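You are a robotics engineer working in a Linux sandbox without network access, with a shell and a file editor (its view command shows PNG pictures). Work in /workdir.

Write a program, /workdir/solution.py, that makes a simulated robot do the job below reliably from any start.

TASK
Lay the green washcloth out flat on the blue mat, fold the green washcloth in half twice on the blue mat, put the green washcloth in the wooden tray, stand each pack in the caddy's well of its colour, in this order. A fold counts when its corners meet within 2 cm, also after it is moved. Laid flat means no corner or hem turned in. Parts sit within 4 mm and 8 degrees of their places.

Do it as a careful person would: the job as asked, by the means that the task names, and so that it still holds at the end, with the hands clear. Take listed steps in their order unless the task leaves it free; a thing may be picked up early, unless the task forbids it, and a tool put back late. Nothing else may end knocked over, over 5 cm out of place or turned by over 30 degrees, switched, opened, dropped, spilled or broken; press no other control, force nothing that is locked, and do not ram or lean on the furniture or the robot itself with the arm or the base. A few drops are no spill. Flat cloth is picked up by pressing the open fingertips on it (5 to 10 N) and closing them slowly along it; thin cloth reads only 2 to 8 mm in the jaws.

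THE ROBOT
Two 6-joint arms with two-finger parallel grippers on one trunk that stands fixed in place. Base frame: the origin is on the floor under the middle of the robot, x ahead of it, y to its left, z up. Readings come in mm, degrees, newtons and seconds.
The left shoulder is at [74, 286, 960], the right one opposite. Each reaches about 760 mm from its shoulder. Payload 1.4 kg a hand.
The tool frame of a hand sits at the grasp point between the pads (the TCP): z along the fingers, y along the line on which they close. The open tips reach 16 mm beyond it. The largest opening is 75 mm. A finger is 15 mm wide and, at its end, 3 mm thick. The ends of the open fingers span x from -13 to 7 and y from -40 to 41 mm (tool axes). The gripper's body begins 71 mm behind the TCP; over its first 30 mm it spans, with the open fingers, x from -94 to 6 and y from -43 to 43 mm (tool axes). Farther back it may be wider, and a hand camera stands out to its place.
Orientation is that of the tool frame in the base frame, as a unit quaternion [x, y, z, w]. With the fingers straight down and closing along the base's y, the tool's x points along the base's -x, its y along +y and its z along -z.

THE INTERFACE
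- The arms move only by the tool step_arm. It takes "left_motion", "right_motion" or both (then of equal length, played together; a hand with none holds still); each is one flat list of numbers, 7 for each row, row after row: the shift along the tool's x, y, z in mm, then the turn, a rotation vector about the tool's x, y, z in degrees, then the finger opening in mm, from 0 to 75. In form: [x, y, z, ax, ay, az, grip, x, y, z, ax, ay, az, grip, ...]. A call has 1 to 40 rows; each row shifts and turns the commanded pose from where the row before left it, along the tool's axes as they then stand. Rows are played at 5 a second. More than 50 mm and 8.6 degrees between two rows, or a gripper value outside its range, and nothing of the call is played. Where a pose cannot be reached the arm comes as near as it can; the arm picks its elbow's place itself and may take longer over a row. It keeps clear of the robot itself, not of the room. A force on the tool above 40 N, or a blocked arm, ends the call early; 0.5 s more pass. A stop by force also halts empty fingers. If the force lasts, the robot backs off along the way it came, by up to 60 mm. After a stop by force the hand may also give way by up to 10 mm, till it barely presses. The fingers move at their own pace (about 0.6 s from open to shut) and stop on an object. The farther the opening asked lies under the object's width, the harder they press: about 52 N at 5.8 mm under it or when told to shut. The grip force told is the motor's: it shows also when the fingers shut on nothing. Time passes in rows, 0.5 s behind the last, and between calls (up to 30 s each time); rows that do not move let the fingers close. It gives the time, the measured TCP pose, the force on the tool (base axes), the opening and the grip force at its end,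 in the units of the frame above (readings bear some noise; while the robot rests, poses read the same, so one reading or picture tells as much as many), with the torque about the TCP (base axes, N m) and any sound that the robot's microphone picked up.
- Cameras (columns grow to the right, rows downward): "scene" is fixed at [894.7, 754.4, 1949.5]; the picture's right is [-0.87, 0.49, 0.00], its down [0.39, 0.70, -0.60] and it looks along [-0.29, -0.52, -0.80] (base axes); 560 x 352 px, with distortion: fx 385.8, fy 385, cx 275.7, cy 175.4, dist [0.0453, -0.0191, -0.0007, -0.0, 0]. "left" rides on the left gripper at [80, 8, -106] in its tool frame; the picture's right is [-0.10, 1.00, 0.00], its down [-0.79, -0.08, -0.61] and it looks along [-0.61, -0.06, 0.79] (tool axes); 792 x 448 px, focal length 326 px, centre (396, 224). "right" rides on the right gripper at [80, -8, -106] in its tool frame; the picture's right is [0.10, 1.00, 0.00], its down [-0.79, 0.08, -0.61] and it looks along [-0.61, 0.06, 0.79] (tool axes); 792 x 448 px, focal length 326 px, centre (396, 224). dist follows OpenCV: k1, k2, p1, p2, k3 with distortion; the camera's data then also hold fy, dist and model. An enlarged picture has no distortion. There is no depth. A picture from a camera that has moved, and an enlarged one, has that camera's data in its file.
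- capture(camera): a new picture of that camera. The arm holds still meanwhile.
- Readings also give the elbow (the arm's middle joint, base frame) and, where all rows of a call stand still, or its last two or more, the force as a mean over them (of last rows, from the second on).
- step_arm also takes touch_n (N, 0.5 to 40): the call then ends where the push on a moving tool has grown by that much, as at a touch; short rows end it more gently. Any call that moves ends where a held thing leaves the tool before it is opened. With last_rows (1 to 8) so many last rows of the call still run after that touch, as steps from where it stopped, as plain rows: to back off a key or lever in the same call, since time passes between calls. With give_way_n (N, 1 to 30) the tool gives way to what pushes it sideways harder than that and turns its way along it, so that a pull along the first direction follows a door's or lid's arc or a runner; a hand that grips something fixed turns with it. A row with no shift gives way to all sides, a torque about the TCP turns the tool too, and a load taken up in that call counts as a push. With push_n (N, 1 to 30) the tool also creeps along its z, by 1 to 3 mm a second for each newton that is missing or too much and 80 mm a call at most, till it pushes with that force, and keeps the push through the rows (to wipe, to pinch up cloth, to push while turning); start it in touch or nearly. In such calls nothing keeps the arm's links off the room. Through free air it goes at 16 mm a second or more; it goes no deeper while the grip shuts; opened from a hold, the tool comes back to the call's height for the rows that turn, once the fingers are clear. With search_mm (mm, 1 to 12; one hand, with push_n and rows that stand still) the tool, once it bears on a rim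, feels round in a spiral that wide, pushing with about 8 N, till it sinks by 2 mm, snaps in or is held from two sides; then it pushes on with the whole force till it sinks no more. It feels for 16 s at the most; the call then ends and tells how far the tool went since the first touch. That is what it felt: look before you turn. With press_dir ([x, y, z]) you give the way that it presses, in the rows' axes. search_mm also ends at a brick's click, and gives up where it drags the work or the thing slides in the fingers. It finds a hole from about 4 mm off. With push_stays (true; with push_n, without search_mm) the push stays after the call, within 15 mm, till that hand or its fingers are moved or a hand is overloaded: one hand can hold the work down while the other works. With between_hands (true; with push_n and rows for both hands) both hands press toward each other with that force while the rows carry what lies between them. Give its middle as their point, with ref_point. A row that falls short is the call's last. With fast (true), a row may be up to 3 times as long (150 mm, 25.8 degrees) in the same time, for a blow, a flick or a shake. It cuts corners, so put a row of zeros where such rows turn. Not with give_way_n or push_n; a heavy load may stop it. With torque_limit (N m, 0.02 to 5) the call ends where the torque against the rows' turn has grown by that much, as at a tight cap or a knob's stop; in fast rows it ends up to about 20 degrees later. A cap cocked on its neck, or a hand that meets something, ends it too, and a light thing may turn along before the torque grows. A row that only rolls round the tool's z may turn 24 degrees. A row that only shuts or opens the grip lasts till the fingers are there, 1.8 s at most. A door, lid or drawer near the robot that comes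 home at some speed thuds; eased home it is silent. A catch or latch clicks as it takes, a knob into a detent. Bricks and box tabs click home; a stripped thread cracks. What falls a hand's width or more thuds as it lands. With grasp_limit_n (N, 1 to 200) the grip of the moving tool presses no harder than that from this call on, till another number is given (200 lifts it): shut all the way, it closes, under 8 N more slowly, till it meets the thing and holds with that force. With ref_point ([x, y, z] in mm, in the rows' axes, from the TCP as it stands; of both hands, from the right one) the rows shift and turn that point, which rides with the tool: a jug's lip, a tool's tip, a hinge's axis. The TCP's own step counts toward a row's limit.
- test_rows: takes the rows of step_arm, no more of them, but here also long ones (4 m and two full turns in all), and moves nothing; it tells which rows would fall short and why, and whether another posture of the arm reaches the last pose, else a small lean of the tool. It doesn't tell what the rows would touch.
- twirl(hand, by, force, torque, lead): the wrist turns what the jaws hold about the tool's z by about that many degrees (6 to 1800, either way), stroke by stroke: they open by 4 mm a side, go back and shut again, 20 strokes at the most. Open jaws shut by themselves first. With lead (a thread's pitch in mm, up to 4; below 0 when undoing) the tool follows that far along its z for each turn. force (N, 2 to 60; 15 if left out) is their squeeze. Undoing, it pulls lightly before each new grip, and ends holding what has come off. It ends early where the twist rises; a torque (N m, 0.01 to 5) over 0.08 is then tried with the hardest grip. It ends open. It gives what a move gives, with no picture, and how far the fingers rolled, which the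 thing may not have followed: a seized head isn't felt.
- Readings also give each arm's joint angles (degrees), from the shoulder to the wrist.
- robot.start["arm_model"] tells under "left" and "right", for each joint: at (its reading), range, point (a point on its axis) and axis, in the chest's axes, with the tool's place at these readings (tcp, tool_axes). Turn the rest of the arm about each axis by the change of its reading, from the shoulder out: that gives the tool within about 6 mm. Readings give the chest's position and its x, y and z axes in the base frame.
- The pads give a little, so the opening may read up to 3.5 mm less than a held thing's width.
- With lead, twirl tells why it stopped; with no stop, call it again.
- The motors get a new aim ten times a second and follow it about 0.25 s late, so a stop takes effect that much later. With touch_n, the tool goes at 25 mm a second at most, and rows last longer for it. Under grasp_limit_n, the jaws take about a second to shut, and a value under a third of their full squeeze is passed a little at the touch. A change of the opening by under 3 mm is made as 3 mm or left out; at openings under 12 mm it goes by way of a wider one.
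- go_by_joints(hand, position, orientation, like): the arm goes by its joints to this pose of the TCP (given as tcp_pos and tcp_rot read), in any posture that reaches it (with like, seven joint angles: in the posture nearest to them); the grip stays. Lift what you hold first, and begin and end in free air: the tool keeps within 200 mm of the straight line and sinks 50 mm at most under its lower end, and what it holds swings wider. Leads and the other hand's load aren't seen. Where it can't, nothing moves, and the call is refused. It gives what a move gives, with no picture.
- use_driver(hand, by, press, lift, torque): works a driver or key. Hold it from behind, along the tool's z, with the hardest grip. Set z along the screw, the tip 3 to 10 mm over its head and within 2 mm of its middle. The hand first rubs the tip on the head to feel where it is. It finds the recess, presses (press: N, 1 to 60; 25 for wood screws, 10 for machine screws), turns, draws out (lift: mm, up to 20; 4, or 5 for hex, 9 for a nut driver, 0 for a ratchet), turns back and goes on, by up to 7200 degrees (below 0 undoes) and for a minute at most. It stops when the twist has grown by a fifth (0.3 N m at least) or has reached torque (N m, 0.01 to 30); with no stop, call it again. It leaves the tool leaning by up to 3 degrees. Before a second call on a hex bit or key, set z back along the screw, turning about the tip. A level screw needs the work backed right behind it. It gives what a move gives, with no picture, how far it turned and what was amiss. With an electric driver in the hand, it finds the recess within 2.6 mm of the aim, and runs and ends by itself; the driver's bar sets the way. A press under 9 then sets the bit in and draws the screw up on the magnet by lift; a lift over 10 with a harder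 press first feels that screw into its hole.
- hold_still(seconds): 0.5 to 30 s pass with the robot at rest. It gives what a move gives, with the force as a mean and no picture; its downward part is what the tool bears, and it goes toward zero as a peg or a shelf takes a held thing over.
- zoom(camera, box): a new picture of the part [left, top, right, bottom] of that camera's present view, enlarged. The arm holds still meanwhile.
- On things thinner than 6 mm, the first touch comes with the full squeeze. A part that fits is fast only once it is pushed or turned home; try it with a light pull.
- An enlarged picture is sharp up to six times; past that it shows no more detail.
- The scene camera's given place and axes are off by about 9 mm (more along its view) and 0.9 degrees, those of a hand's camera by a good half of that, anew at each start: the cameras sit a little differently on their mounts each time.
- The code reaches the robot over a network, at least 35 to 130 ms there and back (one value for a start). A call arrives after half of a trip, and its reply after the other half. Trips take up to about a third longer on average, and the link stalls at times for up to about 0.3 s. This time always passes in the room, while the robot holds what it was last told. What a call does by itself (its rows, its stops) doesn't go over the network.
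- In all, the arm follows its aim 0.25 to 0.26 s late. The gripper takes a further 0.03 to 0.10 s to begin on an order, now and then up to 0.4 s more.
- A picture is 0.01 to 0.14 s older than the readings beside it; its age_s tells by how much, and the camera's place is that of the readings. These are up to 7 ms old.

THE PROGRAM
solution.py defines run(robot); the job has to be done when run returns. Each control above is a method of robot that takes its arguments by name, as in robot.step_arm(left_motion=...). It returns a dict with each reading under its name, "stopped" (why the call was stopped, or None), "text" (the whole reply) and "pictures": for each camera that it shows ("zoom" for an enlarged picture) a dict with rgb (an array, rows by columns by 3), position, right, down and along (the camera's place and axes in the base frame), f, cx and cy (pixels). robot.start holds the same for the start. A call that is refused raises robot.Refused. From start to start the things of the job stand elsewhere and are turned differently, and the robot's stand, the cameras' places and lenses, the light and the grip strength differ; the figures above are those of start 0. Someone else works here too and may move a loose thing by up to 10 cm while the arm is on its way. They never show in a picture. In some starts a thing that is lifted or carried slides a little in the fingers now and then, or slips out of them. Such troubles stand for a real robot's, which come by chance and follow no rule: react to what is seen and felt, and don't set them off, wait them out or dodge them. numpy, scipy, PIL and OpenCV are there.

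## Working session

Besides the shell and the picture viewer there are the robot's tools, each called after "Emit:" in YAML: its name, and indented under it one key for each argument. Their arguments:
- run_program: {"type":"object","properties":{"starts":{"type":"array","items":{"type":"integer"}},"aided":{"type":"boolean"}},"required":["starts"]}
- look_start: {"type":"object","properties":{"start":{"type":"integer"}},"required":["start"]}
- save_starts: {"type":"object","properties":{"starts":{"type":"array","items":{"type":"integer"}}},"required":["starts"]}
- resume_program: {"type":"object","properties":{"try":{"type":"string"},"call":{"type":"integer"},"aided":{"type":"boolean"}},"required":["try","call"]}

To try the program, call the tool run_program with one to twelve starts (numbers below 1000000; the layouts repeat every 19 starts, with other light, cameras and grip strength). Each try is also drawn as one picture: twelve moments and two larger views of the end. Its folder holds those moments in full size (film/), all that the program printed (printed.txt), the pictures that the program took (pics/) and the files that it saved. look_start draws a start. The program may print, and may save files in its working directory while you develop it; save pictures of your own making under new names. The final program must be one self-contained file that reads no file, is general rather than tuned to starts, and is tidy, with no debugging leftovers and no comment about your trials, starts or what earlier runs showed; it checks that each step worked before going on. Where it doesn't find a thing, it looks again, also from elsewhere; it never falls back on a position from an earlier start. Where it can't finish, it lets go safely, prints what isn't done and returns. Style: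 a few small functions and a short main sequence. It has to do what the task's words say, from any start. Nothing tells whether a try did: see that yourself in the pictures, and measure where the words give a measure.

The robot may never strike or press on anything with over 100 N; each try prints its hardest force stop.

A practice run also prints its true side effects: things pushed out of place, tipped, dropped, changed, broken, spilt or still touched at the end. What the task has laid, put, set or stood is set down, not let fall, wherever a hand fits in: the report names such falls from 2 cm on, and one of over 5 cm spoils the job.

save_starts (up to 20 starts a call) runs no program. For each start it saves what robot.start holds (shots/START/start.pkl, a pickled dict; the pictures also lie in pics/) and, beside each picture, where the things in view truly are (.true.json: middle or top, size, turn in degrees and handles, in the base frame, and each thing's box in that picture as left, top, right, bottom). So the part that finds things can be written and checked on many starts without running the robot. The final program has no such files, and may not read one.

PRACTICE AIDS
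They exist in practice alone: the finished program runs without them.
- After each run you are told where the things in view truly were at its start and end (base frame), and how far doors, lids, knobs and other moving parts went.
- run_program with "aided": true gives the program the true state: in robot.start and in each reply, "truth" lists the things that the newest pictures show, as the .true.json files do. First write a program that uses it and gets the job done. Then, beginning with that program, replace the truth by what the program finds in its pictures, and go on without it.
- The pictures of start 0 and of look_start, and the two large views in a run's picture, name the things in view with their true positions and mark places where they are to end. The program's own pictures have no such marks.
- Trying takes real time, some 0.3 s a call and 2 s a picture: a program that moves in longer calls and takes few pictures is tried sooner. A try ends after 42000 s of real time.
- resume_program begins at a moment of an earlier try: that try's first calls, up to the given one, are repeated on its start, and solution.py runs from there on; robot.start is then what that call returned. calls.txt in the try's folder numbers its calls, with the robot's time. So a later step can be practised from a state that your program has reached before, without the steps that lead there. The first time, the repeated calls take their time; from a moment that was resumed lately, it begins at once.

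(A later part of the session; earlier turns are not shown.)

View /tmp/m.png

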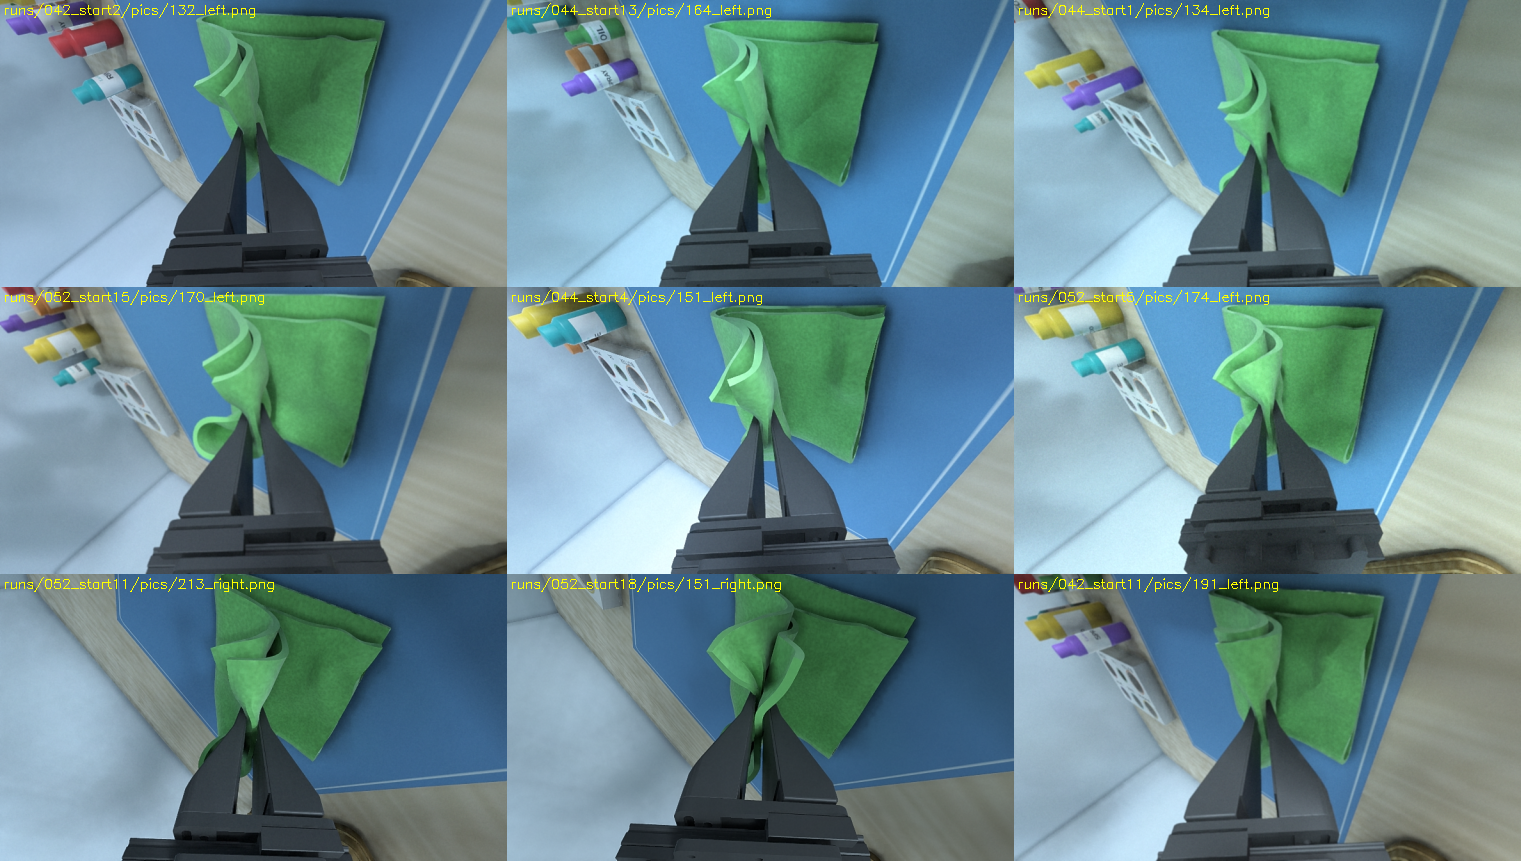

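```bash
cd /workdir && wc -l src/*.py
```

```text
  425 src/a_core.py
  181 src/b_calib.py
   86 src/c_room.py
   88 src/c_sight.py
  118 src/d_pinch.py
  206 src/e_clothsight.py
  343 src/f_cloth.py
  223 src/g_packsight.py
  289 src/h_packs.py
   29 src/i_main.py
 1988 total
```

```bash
cd /workdir && cat src/f_cloth.py
```

```text
# ---------------------------------------------------------------- laying the cloth flat

CORNER_INSET, HEM_SPAN = 22.0, 192.0
HANGING = [(280, 285), (305, 262)]      # the held hem's way, as (distance from its last place, height)
LAYING = [(255, 220), (140, 120), (55, 46), (15, 20), (15, 10)]


def flat_place(rig):
    return on_mat(rig, np.array([417, max(10, rig.mat[1] - 5)]), CLOTH + np.array([16, 40]))


def is_square(cloth):
    tips = cloth.tips()
    sides, diagonals = (norm(tips - np.roll(tips, k, 0)) for k in (1, 2))
    return cloth.area > 0.965 * CLOTH ** 2 and sides.min() > CLOTH - 12 and diagonals.min() > 1.35 * CLOTH


def lies_flat(rig, cloth):
    """Whether the cloth is a whole square, laid where and how the folds need it."""
    return (is_square(cloth) and abs(cloth.yaw - rig.mat[2]) < 9 and norm(cloth.centre - flat_place(rig)) < 40
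            and off_mat(rig, cloth.outline) < 0)


def off_mat(rig, points):
    """How far the farthest of the points lies beyond the mat's edge."""
    return (np.abs((points - rig.mat[:2]) @ turn('z', rig.mat[2])[:2, :2]) - MAT_SIZE / 2).max()


def hem_spot(arm, corner, yaw, way):
    """Where and how a hand takes its corner of the near (way is 1) or the far (-1) hem."""
    point = corner + 15 * way * toward(yaw) - 10 * arm.side * toward(yaw + 90)
    return point, leaning(arm, point, PINCH_HEIGHTS, yaw - 10 * arm.side * way, most=45)


def hem_effort(rig, corners, way):
    """How awkward it is for the hands to take the hem between a left and a right corner; infinite if they cannot."""
    yaw = heading(corners[0] - corners[1]) - 90
    effort = abs(yaw) / 3
    if abs(yaw) > 62 or corners[:, 0].min() < rig.mat[0] - MAT_SIZE[0] / 2 - 30:
        return np.inf
    for arm, corner in zip(rig.arms, corners):
        point, R = hem_spot(arm, corner, yaw, way)
        if R is None or clearance(tip_pose(point, TABLE, R), 48, cloth_blocks(rig)) < 9:
            return np.inf
        effort += 0.6 * tilt_of(R)
    return effort


def hem_plans(rig, cloth):
    """Hems that lie open along the outline, as (cost, their left and right corner, yaw, way)."""
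    for (i, _, blunt), (j, _, blunter) in itertools.permutations(cloth.corners(), 2):
        hem = np.roll(cloth.outline, -i, 0)[:(j - i) % len(cloth.outline) + 1]
        axes = turn('z', heading(hem[-1] - hem[0]))[:2, :2]
        chord, bow = norm(hem[-1] - hem[0]), np.abs((hem - hem[0]) @ axes[:, 1]).max()
        sticks_out = np.abs((cloth.outline - (hem[0] + hem[-1]) / 2) @ axes[:, 0]).max() - CLOTH / 2
        way = 1 if axes[0, 1] > 0 else -1
        if 236 < 2 * len(hem) < 285 and chord > 220 and bow < 30 and sticks_out < 32 and max(blunt, blunter) < 70:
            corners, doubt = hem[[0, -1]][::way], blunt + blunter + bow + 2 * max(0, sticks_out - 8)
            yield doubt + hem_effort(rig, corners, way), corners, heading(way * axes[:, 1]), way


def take_hem(rig, corners, yaw, way):
    """Pinch both corners of a hem after a close look at each; tells whether both hands hold."""
    spots = {arm: hem_spot(arm, corner, yaw, way) for arm, corner in zip(rig.arms, corners)}
    hover(rig, spots, 48)
    for arm, corner in zip(rig.arms, corners):
        seen = free_corner(rig.look(arm), yaw + arm.side * (90 + 45 * way), corner, 45)
        if seen is not None:
            spots[arm] = spots[arm][0] + seen - corner, spots[arm][1]
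    return pinch(rig, spots, corners.mean(0)) or set_down(rig, rig.arms)


def spread_out(rig, way):
    """Lift the held hem till the cloth hangs still, and lay the cloth on the mat by drawing it after the hands."""
    left, right = (arm.tip[:2] for arm in rig.arms)
    start, turned, yaw = (left + right) / 2, heading(left - right) - 90, rig.mat[2]
    trail = way * toward(yaw)
    hem = flat_place(rig) - trail * CLOTH / 2
    lift = [(start + (hem + 150 * trail - start) * part, turned + wrap(yaw - turned) * part, 70 + 215 * part)
            for part in np.linspace(0, 1, 5)]
    hang, lay = ([(hem + trail * out, yaw, up) for out, up in stops] for stops in (HANGING, LAYING))
    if not (carry_hem(rig, HEM_SPAN, way, lift + hang, rest=6) and carry_hem(rig, HEM_SPAN, way, lay, 30)):
        return set_down(rig, rig.arms)
    let_go(rig, rig.arms, 40, hem)
    return True


def prospect(rig, centre, goal):
    """The effort of taking a near hem once the cloth has been drawn to a goal, where it trails as a square, more or less."""
    efforts = []
    for shift, turned in (([0, 0], 0), ([-20, 0], 7), ([20, 0], -7), ([0, -20], -7), ([0, 20], 7)):
        axis = heading(goal - centre) + turned
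        square = rectangle(goal + shift - 150 * toward(axis), (CLOTH, CLOTH), axis + 45)
        to_tray = norm(np.linspace(square, np.roll(square, 1, 0), 5) - rig.tray.centre).min()
        effort = min(hem_effort(rig, square[[k - 1, k]], 1) for k in range(4))
        efforts.append(min(effort, 100) + 0.5 * max(0, 0.6 * TRAY - to_tray))
    return np.mean(efforts)


def drag_plans(rig, cloth):
    """Ways to draw the cloth out by a corner, onto the mat or back off it, as (cost, hand, spot, last pose)."""
    blocks = cloth_blocks(rig)
    goals = [rig.mat[:2] + offset for offset in itertools.product(range(-150, 181, 30), range(-120, 91, 30))]
    goals = [(goal, prospect(rig, cloth.centre, goal)) for goal in goals if 280 < goal[0] < 640]
    goals = sorted(goals, key=lambda goal: goal[1])[:24] + [(np.array([max(340, rig.mat[0] - 110), rig.mat[1] + 400]), 90)]
    grips = [(cloth.outline[k] + CORNER_INSET * inward, inward, blunt) for k, inward, blunt in cloth.corners()]
    grips += [(p + 25 * unit(cloth.centre - p), unit(cloth.centre - p), 130) for p in cloth.outline[::40]]
    for (point, inward, blunt), arm in itertools.product(grips, rig.arms):
        for awkward, R in hand_poses(arm, point, PINCH_HEIGHTS, heading(inward), blocks, 50, 45, 180)[:1]:
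            for goal, dearer in goals:
                against = abs(wrap(heading(goal - point) - heading(point - cloth.centre)))
                cost = blunt + dearer + 0.3 * against + max(0, against - 80) + 0.4 * max(0, 320 - norm(goal - point))
                yaw = yaw_of(R) + np.clip(wrap(heading(cloth.centre - goal) - heading(inward)), -45, 45)
                for later, last in hand_poses(arm, goal, [TABLE + 12], yaw, blocks, 30, 90)[:1]:
                    later += 3 * max(0, tilt_of(last) - 36)
                    yield cost + 0.6 * awkward + 0.3 * later, arm, (point, R), tip_pose(goal, TABLE + 28, last)


def drag(rig, arm, spot, last, high):
    """Draw the cloth low over the table, where it springs open as it trails; a stack is first hung up."""
    hover(rig, {arm: spot}, 50)
    if not pinch(rig, {arm: spot}):
        return set_down(rig, [arm])
    point, R = spot
    way = np.linspace(at(point, TRAY_TOP), at(last[0], TRAY_TOP), 30)
    high = high or min(block.distance(way).min() for block in cloth_blocks(rig)[1:]) < 25
    if not (rig.move({arm: [tip_pose(point, TABLE + (240 if high else 28), R)]}) and rig.swing({arm: last}, 25, 0)):
        return set_down(rig, [arm])
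    rig.move({arm: [shifted(arm.aim, -UP * 16)]}, rest=1)
    let_go(rig, [arm])
    return True


def lay_flat(rig):
    """Draw the cloth open by its corners until a hem can be taken, and lay it out by that; gives its outline."""
    chance, ways = np.random.default_rng(0), []

    def cheapest(plans):
        return min((plan for plan in plans if plan[0] < np.inf), default=None,
                   key=lambda plan: plan[0] + chance.normal(0, 4 * attempt))

    for attempt in range(18):
        cloth = see_cloth(rig)
        share = cloth.area / CLOTH ** 2
        if lies_flat(rig, cloth):
            return cloth
        if is_square(cloth) and attempt % 3 and slide(rig, cloth, flat_place(rig), rig.mat[2] - cloth.yaw):
            continue
        hems = hem_plans(rig, cloth) if len(ways) < 3 and share > 0.55 else ()
        plan = cheapest((cost + 80 * (ways[-1:] == [way]), corners, yaw, way) for cost, corners, yaw, way in hems)
        ways = ways + [plan[-1]] if plan else []
        if plan:
            take_hem(rig, *plan[1:]) and spread_out(rig, plan[-1])
            continue
        plan = cheapest(drag_plans(rig, cloth))
        if plan:
            drag(rig, *plan[1:], high=share < 0.33 or attempt % 3 == 2 and share < 0.62)
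    raise GiveUp('the washcloth could not be laid flat')


# ---------------------------------------------------------------- folding it and putting it away

TOP_LAYER_SHIFT = 5.0       # leftward; the second fold takes it up
SQUEEZE_TILT = 33           # an upright hand would shear the pad's layers
FLAP_GRIP, FLAP_FOOT, FLAP_RISE, FLAP_OPENING = np.array([50.0, 17]), np.array([52.0, -32]), 78.0, 54


def take_exactly(rig, arm, cloth, corner, spot, width, thickness, still=None):
    """Pinch near a corner, which the hand's camera first checks from just above; tells whether all layers are held."""
    hover(rig, {arm: spot}, width)
    fit = realign(cloth, rig.look(arm), corner, 100)
    held = fit is not None and pinch(rig, {arm: (spot[0] + fit[:2], spot[1])}, still) and arm.width > thickness
    return held or set_down(rig, [arm])


def fold_once(rig, cloth):
    """Hang the cloth up by its near corners, lay its free half away from the robot and bring them back onto the free hem."""
    yaw = cloth.yaw
    if not take_hem(rig, cloth.tips()[[3, 0]], yaw, 1):
        return False
    left, right = (arm.tip[:2] for arm in rig.arms)
    hem = (left + right) / 2

    def carry(*stops, step=25.0):
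        return carry_hem(rig, norm(left - right), 1, [(hem + out * toward(yaw), yaw, up) for out, up in stops], step)

    if not carry((5, 120), (-25, 270), (-20, 240), (30, 195), (95, 135), (110, 100)):
        return set_down(rig, rig.arms)
    for stop in ((90, 82), (72, 70), (54, 62), (36, 58), (18, 56), (0, 56)):
        if not carry(stop):
            return set_down(rig, rig.arms)
        free = free_hem(rig, yaw)
        if free:
            break
    else:
        return spread_out(rig, 1) and False
    hem, yaw = free
    carry((36, 48))
    hem, yaw = free_hem(rig, yaw) or free
    hem, yaw = hem + TOP_LAYER_SHIFT * toward(yaw + 90), yaw - np.degrees(TOP_LAYER_SHIFT / CLOTH)
    carry((21, 30), (11, 14), step=12)
    rig.settle(rig.arms, 1.5, 1)
    let_go(rig, rig.arms, 40, hem)
    return True


def free_hem(rig, yaw):
    """The middle and the heading of the hem that lies under the two hands; None unless both its corners show."""
    left = free_corner(rig.look(rig.left), yaw + 135, rig.left.tip, 130)
    right = None if left is None else free_corner(rig.look(rig.right), yaw - 135, rig.right.tip, 130)
    if right is not None and abs(norm(left - right) - CLOTH) < 12:
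        return (left + right) / 2, heading(left - right) - 90
    return None


def flap_plan(rig, right, left):
    """The better hand to carry a strip's near right corner onto its near left: (cost, hand, first spot, last spot)."""
    yaw, plans = heading(left - right) - 90, [(np.inf, None, None, None)]
    start, goal = (corner + turn('z', yaw)[:2, :2] @ offset for corner, offset in ((right, FLAP_GRIP), (left, FLAP_FOOT)))
    for arm in rig.arms:
        first = leaning(arm, start, PINCH_HEIGHTS, yaw, most=48, roll=7)      # the outer finger reaches down to the mat
        last = leaning(arm, goal, (TABLE + 15, TABLE + 100), yaw, most=48, roll=-50)
        spots = (start, first), (goal, last)
        if all(R is not None and clearance(tip_pose(p, TABLE + 15, R), FLAP_OPENING, cloth_blocks(rig)) > 4 for p, R in spots):
            plans.append((max(72 * abs(first[2, 0]), 93 * abs(last[2, 0])) + 8 * (arm is rig.right), arm, *spots))
    return min(plans, key=lambda plan: plan[0])


def strip_places(rig, strip):
    """Where on the mat the strip could lie for its fold, as (cost, centre, yaw)."""
    for x, y, yaw in itertools.product(range(-140, 41, 20), range(-20, 41, 12), range(-30, 31, 10)):
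        box = rectangle(rig.mat[:2] + [x, y], strip.size, yaw)
        if off_mat(rig, box) < -6:
            effort = 12 + 0.05 * norm(box.mean(0) - strip.centre) + 0.2 * abs(yaw - strip.yaw)
            yield flap_plan(rig, box[0], box[3])[0] + effort, box.mean(0), yaw


def fold_again(rig, strip):
    """Carry the strip's right end over to its left, leaning the hand so that the flap springs open flat."""
    right, left = strip.tip(strip.yaw - 135), strip.tip(strip.yaw + 135)
    across = unit(left - right)
    cost, arm, spot, end = flap_plan(rig, right, left)
    cost = np.inf if off_mat(rig, strip.outline) > 2 else cost
    if cost > 34:
        better, centre, yaw = min(strip_places(rig, strip), key=lambda place: place[0])
        if better < cost and slide(rig, strip, centre, yaw - strip.yaw):
            return False
    if arm is None or not take_exactly(rig, arm, strip, right, spot, FLAP_OPENING, 5.3, left):
        return False
    first, (goal, last) = spot[1], end
    start = arm.tip[:2]

    def arc(parts, end):
        poses = []
        for part in parts:
            R = between((start, first), (start, last), part)[1]
            point = start + (end - start) * (1 - np.cos(np.pi * part)) / 2
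            poses.append((at(point, TABLE + 18 + FLAP_RISE * np.sin(np.pi * part)) - R @ TIP, R))
        return rig.move({arm: poses}, 15, rest=1) and holds(arm)

    if not arc(np.linspace(0.1, 0.8, 8), goal - 15 * across):
        return set_down(rig, [arm])
    fit = realign(strip, rig.look(arm), left, 100)
    arc([0.9, 1], goal if fit is None else goal + fit[:2])
    rig.settle([arm], 1.5, 1)
    slip_out(rig, arm, 36)
    return True


def tray_plans(rig, arm):
    """Ways to end with the pad inside the tray, as (cost, the way from the held corner across the pad, last pose)."""
    tray, blocks = rig.tray, cloth_blocks(rig)
    for off, nearer, z in itertools.product(range(-45, 46, 5), (0, 12, 24), range(8, 42, 8)):
        yaw = arm.bearing(tray.centre) + off
        middle = tray.centre - toward(arm.bearing(tray.centre)) * nearer
        corners = (rectangle(middle, (120, 120), yaw + 45) - tray.centre) @ turn('z', tray.yaw)[:2, :2]
        room, point = TRAY / 2 - 5 - np.abs(corners).max(), middle - toward(yaw) * (85 - CORNER_INSET)
        R = leaning(arm, point, [TRAY_FLOOR + z], yaw, SQUEEZE_TILT, 62) if room > 8 else None
        if R is not None and clearance(tip_pose(point, TRAY_FLOOR + z, R), 56, blocks) > 6:
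            yield 0.8 * z + 0.6 * tilt_of(R) - room + 0.1 * abs(off), toward(yaw), tip_pose(point, TRAY_FLOOR + z, R)


def nearest_in_reach(arm, pose, most_tilt):
    for back in range(0, 300, 8):
        nearer = shifted(pose, -back * at(toward(arm.bearing(pose[0])), 0))
        R = leaning(arm, nearer[0] + nearer[1] @ TIP, [nearer[0][2]], yaw_of(pose[1]), int(tilt_of(pose[1])), most_tilt)
        if R is not None:
            return tip_pose(nearer[0] + nearer[1] @ TIP, nearer[0][2], R)
    return pose


def into_tray(rig, pad):
    """Squeeze the corner where the cloth's four corners lie, and lay the pad in the tray by drawing it back."""
    arm, corner, inward = rig.left, pad.tip(pad.yaw + 135), toward(pad.yaw - 45)
    see_tray(rig)
    plan = min(tray_plans(rig, arm), key=lambda plan: plan[0], default=None)
    if plan is None:
        raise GiveUp('the wooden tray is out of reach')
    _, across, last = plan
    point = corner + 22 * inward
    grasps = [facing(pad.yaw - 45, tilt) for tilt in sorted(range(0, 40, 3), key=lambda tilt: abs(tilt - tilt_of(last[1])))]
    grasps = [R for R in grasps for poses in [[tip_pose(point, z, R) for z in PINCH_HEIGHTS]]
              if all(arm.reaches(pose) and clearance(pose, 72, cloth_blocks(rig)) > 9 for pose in poses)]
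    if not grasps or not take_exactly(rig, arm, pad, corner, (point, grasps[0]), 72, 3):
        return False
    lay = [nearest_in_reach(arm, shifted(last, at(across * out, up)), 66) for out, up in ((130, 165), (130, 115), (50, 35))]
    lift = [tip_pose(point + inward * out, TABLE + up, grasps[0]) for out, up in ((0, 50), (50, 180))]
    if not (rig.move({arm: lift}, 15) and holds(arm) and rig.swing({arm: lay[0]}, 20) and holds(arm)
            and rig.move({arm: lay[1:] + [last]}, 15, rest=1)):
        return set_down(rig, [arm])
    rig.set_grip([arm], 56, rows=4)
    rig.move({arm: [shifted(arm.aim, UP * 12 - 15 * arm.aim[1][:, 2]), shifted(arm.aim, UP * 80 - 40 * arm.aim[1][:, 2])]}, 12)
    return True


def is_strip(rig, cloth):
    return cloth.fills([115, 240], [150, 288], 32)


def is_pad(rig, cloth):
    return cloth.fills(115, 158, 28)


def is_in_tray(rig, cloth):
    return cloth.fills(112, 165, 32) and norm(cloth.centre - rig.tray.centre) < 50


def put_cloth_away(rig):
    """Lay the cloth flat, fold it twice and put it in the tray; a step that fails is repeated, or all is begun anew."""
    steps = (fold_once, fold_again, into_tray)
    states = ((lies_flat, ONE_LAYER), (is_strip, TWO_LAYERS), (is_pad, FOUR_LAYERS), (is_in_tray, FOUR_LAYERS))
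    done, cloth = 0, lay_flat(rig)
    for _ in range(14):
        went = steps[done](rig, cloth)
        done += went
        cloth = see_cloth(rig, states[done][1])
        if not states[done][0](rig, cloth):
            done, cloth = 0, lay_flat(rig)
        if done == len(steps):
            return
    raise GiveUp('the washcloth could not be folded and put in the tray')
```

```bash
cd /workdir && cat src/d_pinch.py src/i_main.py
```

```text
# ---------------------------------------------------------------- handling the cloth

HOVER = TABLE + 75
PINCH_HEIGHTS = (TABLE - 5, HOVER)


def on_mat(rig, ideal, size):
    """The place nearest to the ideal one where a rectangle of this size lies well within the mat."""
    axes, room = turn('z', rig.mat[2])[:2, :2], (MAT_SIZE - size) / 2 - 12
    return rig.mat[:2] + axes @ np.clip((ideal - rig.mat[:2]) @ axes, -room, room)


def cloth_blocks(rig):
    """What the hands keep clear of while they work on the cloth: the packs' side of the table and the tray's walls."""
    walls = [Block(rig.tray.centre + (TRAY / 2 - 3) * toward(rig.tray.yaw + k), TRAY_TOP, (6, TRAY), rig.tray.yaw + k)
             for k in range(0, 360, 90)]
    return [Block(rig.mat[:2] + 485 * toward(rig.mat[2] - 90), 855, (1500, 600), rig.mat[2])] + walls


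def holds(arm):
    return arm.grip == 0 and arm.width > 0.9


def press_depth(arm, point):
    """How far below the table to aim for a press of about 7 N: the arm is softer the farther out it is."""
    return np.clip(7.0 * (norm(point[:2] - arm.base[:2]) / 330) ** 1.6 - 2, 2, 9)


def hover(rig, spots, width):
    """Bring open hands over their spots, each given as (point, orientation); an idle hand is parked first."""
    for arm in rig.arms:
        if arm not in spots and norm(arm.aim[0] - parked(arm)[0]) > 30:
            rig.swing({arm: parked(arm)})
        arm.grip = width if arm in spots else arm.grip
    return rig.swing({arm: tip_pose(p, HOVER, R) for arm, (p, R) in spots.items()})


def work_jaws(rig, arms, width, rows, still=None):
    """Open or shut the jaws slowly; given a point, the finger nearer to it stays in its place."""
    if still is None:
        return rig.set_grip(arms, width, rows)
    ends = {}
    for arm in arms:
        jaws = arm.aim[1][:, 1] * np.sign(arm.aim[1][:2, 1] @ (still - arm.tip[:2]))
        ends[arm] = [shifted(arm.aim, jaws * (arm.width - max(width, 5)) / 2)]
    travel = max(norm(end[0] - arm.aim[0]) for arm, (end,) in ends.items())
    return rig.move(ends, travel / rows + 0.01, rest=1, grip=width)


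def pinch(rig, spots, still=None):
    """Press the open fingertips on the cloth, close them slowly and ease off; tells whether all hands hold."""
    rig.move({arm: [tip_pose(p, TABLE + 28, R)] for arm, (p, R) in spots.items()}, 20, rest=2)
    rig.settle(spots, 2.0, 1)
    rig.move({arm: [tip_pose(p, MAT_TOP - press_depth(arm, p), R)] for arm, (p, R) in spots.items()}, 7)
    if not work_jaws(rig, spots, 0, 12, still):
        rig.set_grip(spots, 0, rows=2)
    rig.move({arm: [tip_pose(arm.tip, TABLE + 14, R)] for arm, (_, R) in spots.items()}, 8)
    return all(holds(arm) for arm in spots)


def let_go(rig, arms, width=30.0, still=None):
    work_jaws(rig, arms, width, 4, still)
    rig.move({arm: [shifted(arm.aim, UP * 25), shifted(arm.aim, UP * max(30, HOVER + 35 - arm.tip[2]))] for arm in arms}, 15)


def slip_out(rig, arm, width):
    """Open a leaning hand without pressing its lower finger down, and draw it back along its fingers."""
    jaws = arm.aim[1][:, 1]
    arm.grip = width
    rig.move({arm: [shifted(arm.aim, jaws * np.clip(3 * jaws[2], -1, 1) * (width - arm.width) / 2)]}, 4, rest=2)
    back = -35 * arm.aim[1][:, 2]
    rig.move({arm: [shifted(arm.aim, back * [1.3, 1.3, 1]), shifted(arm.aim, back + UP * 60)]}, 12)


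def set_down(rig, arms):
    """After a miss or a slip: take the empty hands away, and lay down what the others still hold."""
    for arm in sorted(arms, key=holds):
        if holds(arm) and arm.tip[2] > TABLE + 35:
            spot = on_mat(rig, np.array([350, 130 * arm.side]), 100)
            rig.swing({arm: tip_pose(spot, TABLE + 20, facing(arm.bearing(spot)))}, 22)
        let_go(rig, [arm], max(30.0, arm.grip))
        rig.swing({arm: parked(arm)})
    return False


def carry_hem(rig, span, way, stops, step=25.0, rest=1):
    """Carry a hem with both hands, so far apart, through stops given as its (middle, yaw, height over the table)."""
    routes = {arm: [] for arm in rig.arms}
    try:
        for arm, (middle, yaw, height) in itertools.product(rig.arms, stops):
            point, R = middle + arm.side * span / 2 * toward(yaw + 90), facing(yaw - 10 * arm.side * way)
            lean = tilt_of(arm.leaned(tip_pose(point, TABLE + height, R))[1])     # lifts the cloth's edge, and so all of it
            routes[arm].append(tip_pose(point, TABLE + height - 1.4 * lean * np.clip(height / 200 - 0.2, 0, 1), R))
        return rig.move(routes, step, rest) and all(holds(arm) for arm in rig.arms)
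    except GiveUp:
        return False


def slide(rig, cloth, goal, turned):
    """Press the open fingertips on the cloth, and slide it to a goal while turning it by so many degrees."""
    plans, long = [], turn('z', cloth.yaw)[:2, cloth.size.argmax()] * cloth.size.max()
    for arm, along, off in itertools.product(rig.arms, (0, -0.14, 0.14, -0.27, 0.27), range(-60, 61, 15)):
        ends = cloth.centre + along * long, goal + along * turn('z', turned)[:2, :2] @ long
        yaw = arm.bearing(cloth.centre) + off - turned / 2
        Rs = [leaning(arm, point, PINCH_HEIGHTS, yaw + part * turned, most=48) for part, point in enumerate(ends)]
        if all(R is not None and clearance(tip_pose(point, TABLE, R), 70, cloth_blocks(rig)) > 9 for point, R in zip(ends, Rs)):
            plans.append((max(map(tilt_of, Rs)) + 80 * abs(along) + 0.1 * abs(off), arm, ends, Rs))
    if not plans:
        return False
    _, arm, ends, Rs = min(plans, key=lambda plan: plan[0])
    hover(rig, {arm: (ends[0], Rs[0])}, 70)
    first, last = (tip_pose(point, cloth.levels[-1] + 1 - press_depth(arm, point), R) for point, R in zip(ends, Rs))
    rig.move({arm: [shifted(first, UP * 30), first]}, 10)
    rig.move({arm: [last]}, 10, rest=1)
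    rig.move({arm: [shifted(last, UP * 25), shifted(last, UP * 100)]}, 15)
    return True


# ---------------------------------------------------------------- the job

def stand_down(rig):
    """Set down on the mat whatever a hand still holds, and take both hands out of the way."""
    for arm in rig.arms:
        if holds(arm) and rig.mat is not None:
            above = at(on_mat(rig, np.array([400, 100 * arm.side]), 100), PACKS_TOP + 90), arm.aim[1]
            rig.move({arm: [lifted(arm, arm.aim, above[0][2])]}, 18)
            rig.swing({arm: above}, 25)
            rig.move({arm: [(at(above[0], TABLE + 25), above[1])]}, 10, touch_n=8)
            let_go(rig, [arm], min(75.0, arm.width + 25))
        rig.move({arm: [lifted(arm, arm.aim, PACKS_TOP + 50)]}, 18)
        rig.swing({arm: parked(arm)})


def run(robot):
    rig = Rig(robot)
    undone = ['fold the washcloth and put it in the tray', 'stand the packs in their wells']
    try:
        views = calibrate(rig)
        find_wall(rig, views)
        see_tray(rig, views)
        put_cloth_away(rig)
        undone.pop(0)
        stand_packs(rig)
        print('All done.')
    except (GiveUp, robot.Refused) as trouble:
        print(f'Not done: {"; ".join(undone)} ({trouble}).')
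    stand_down(rig)
```

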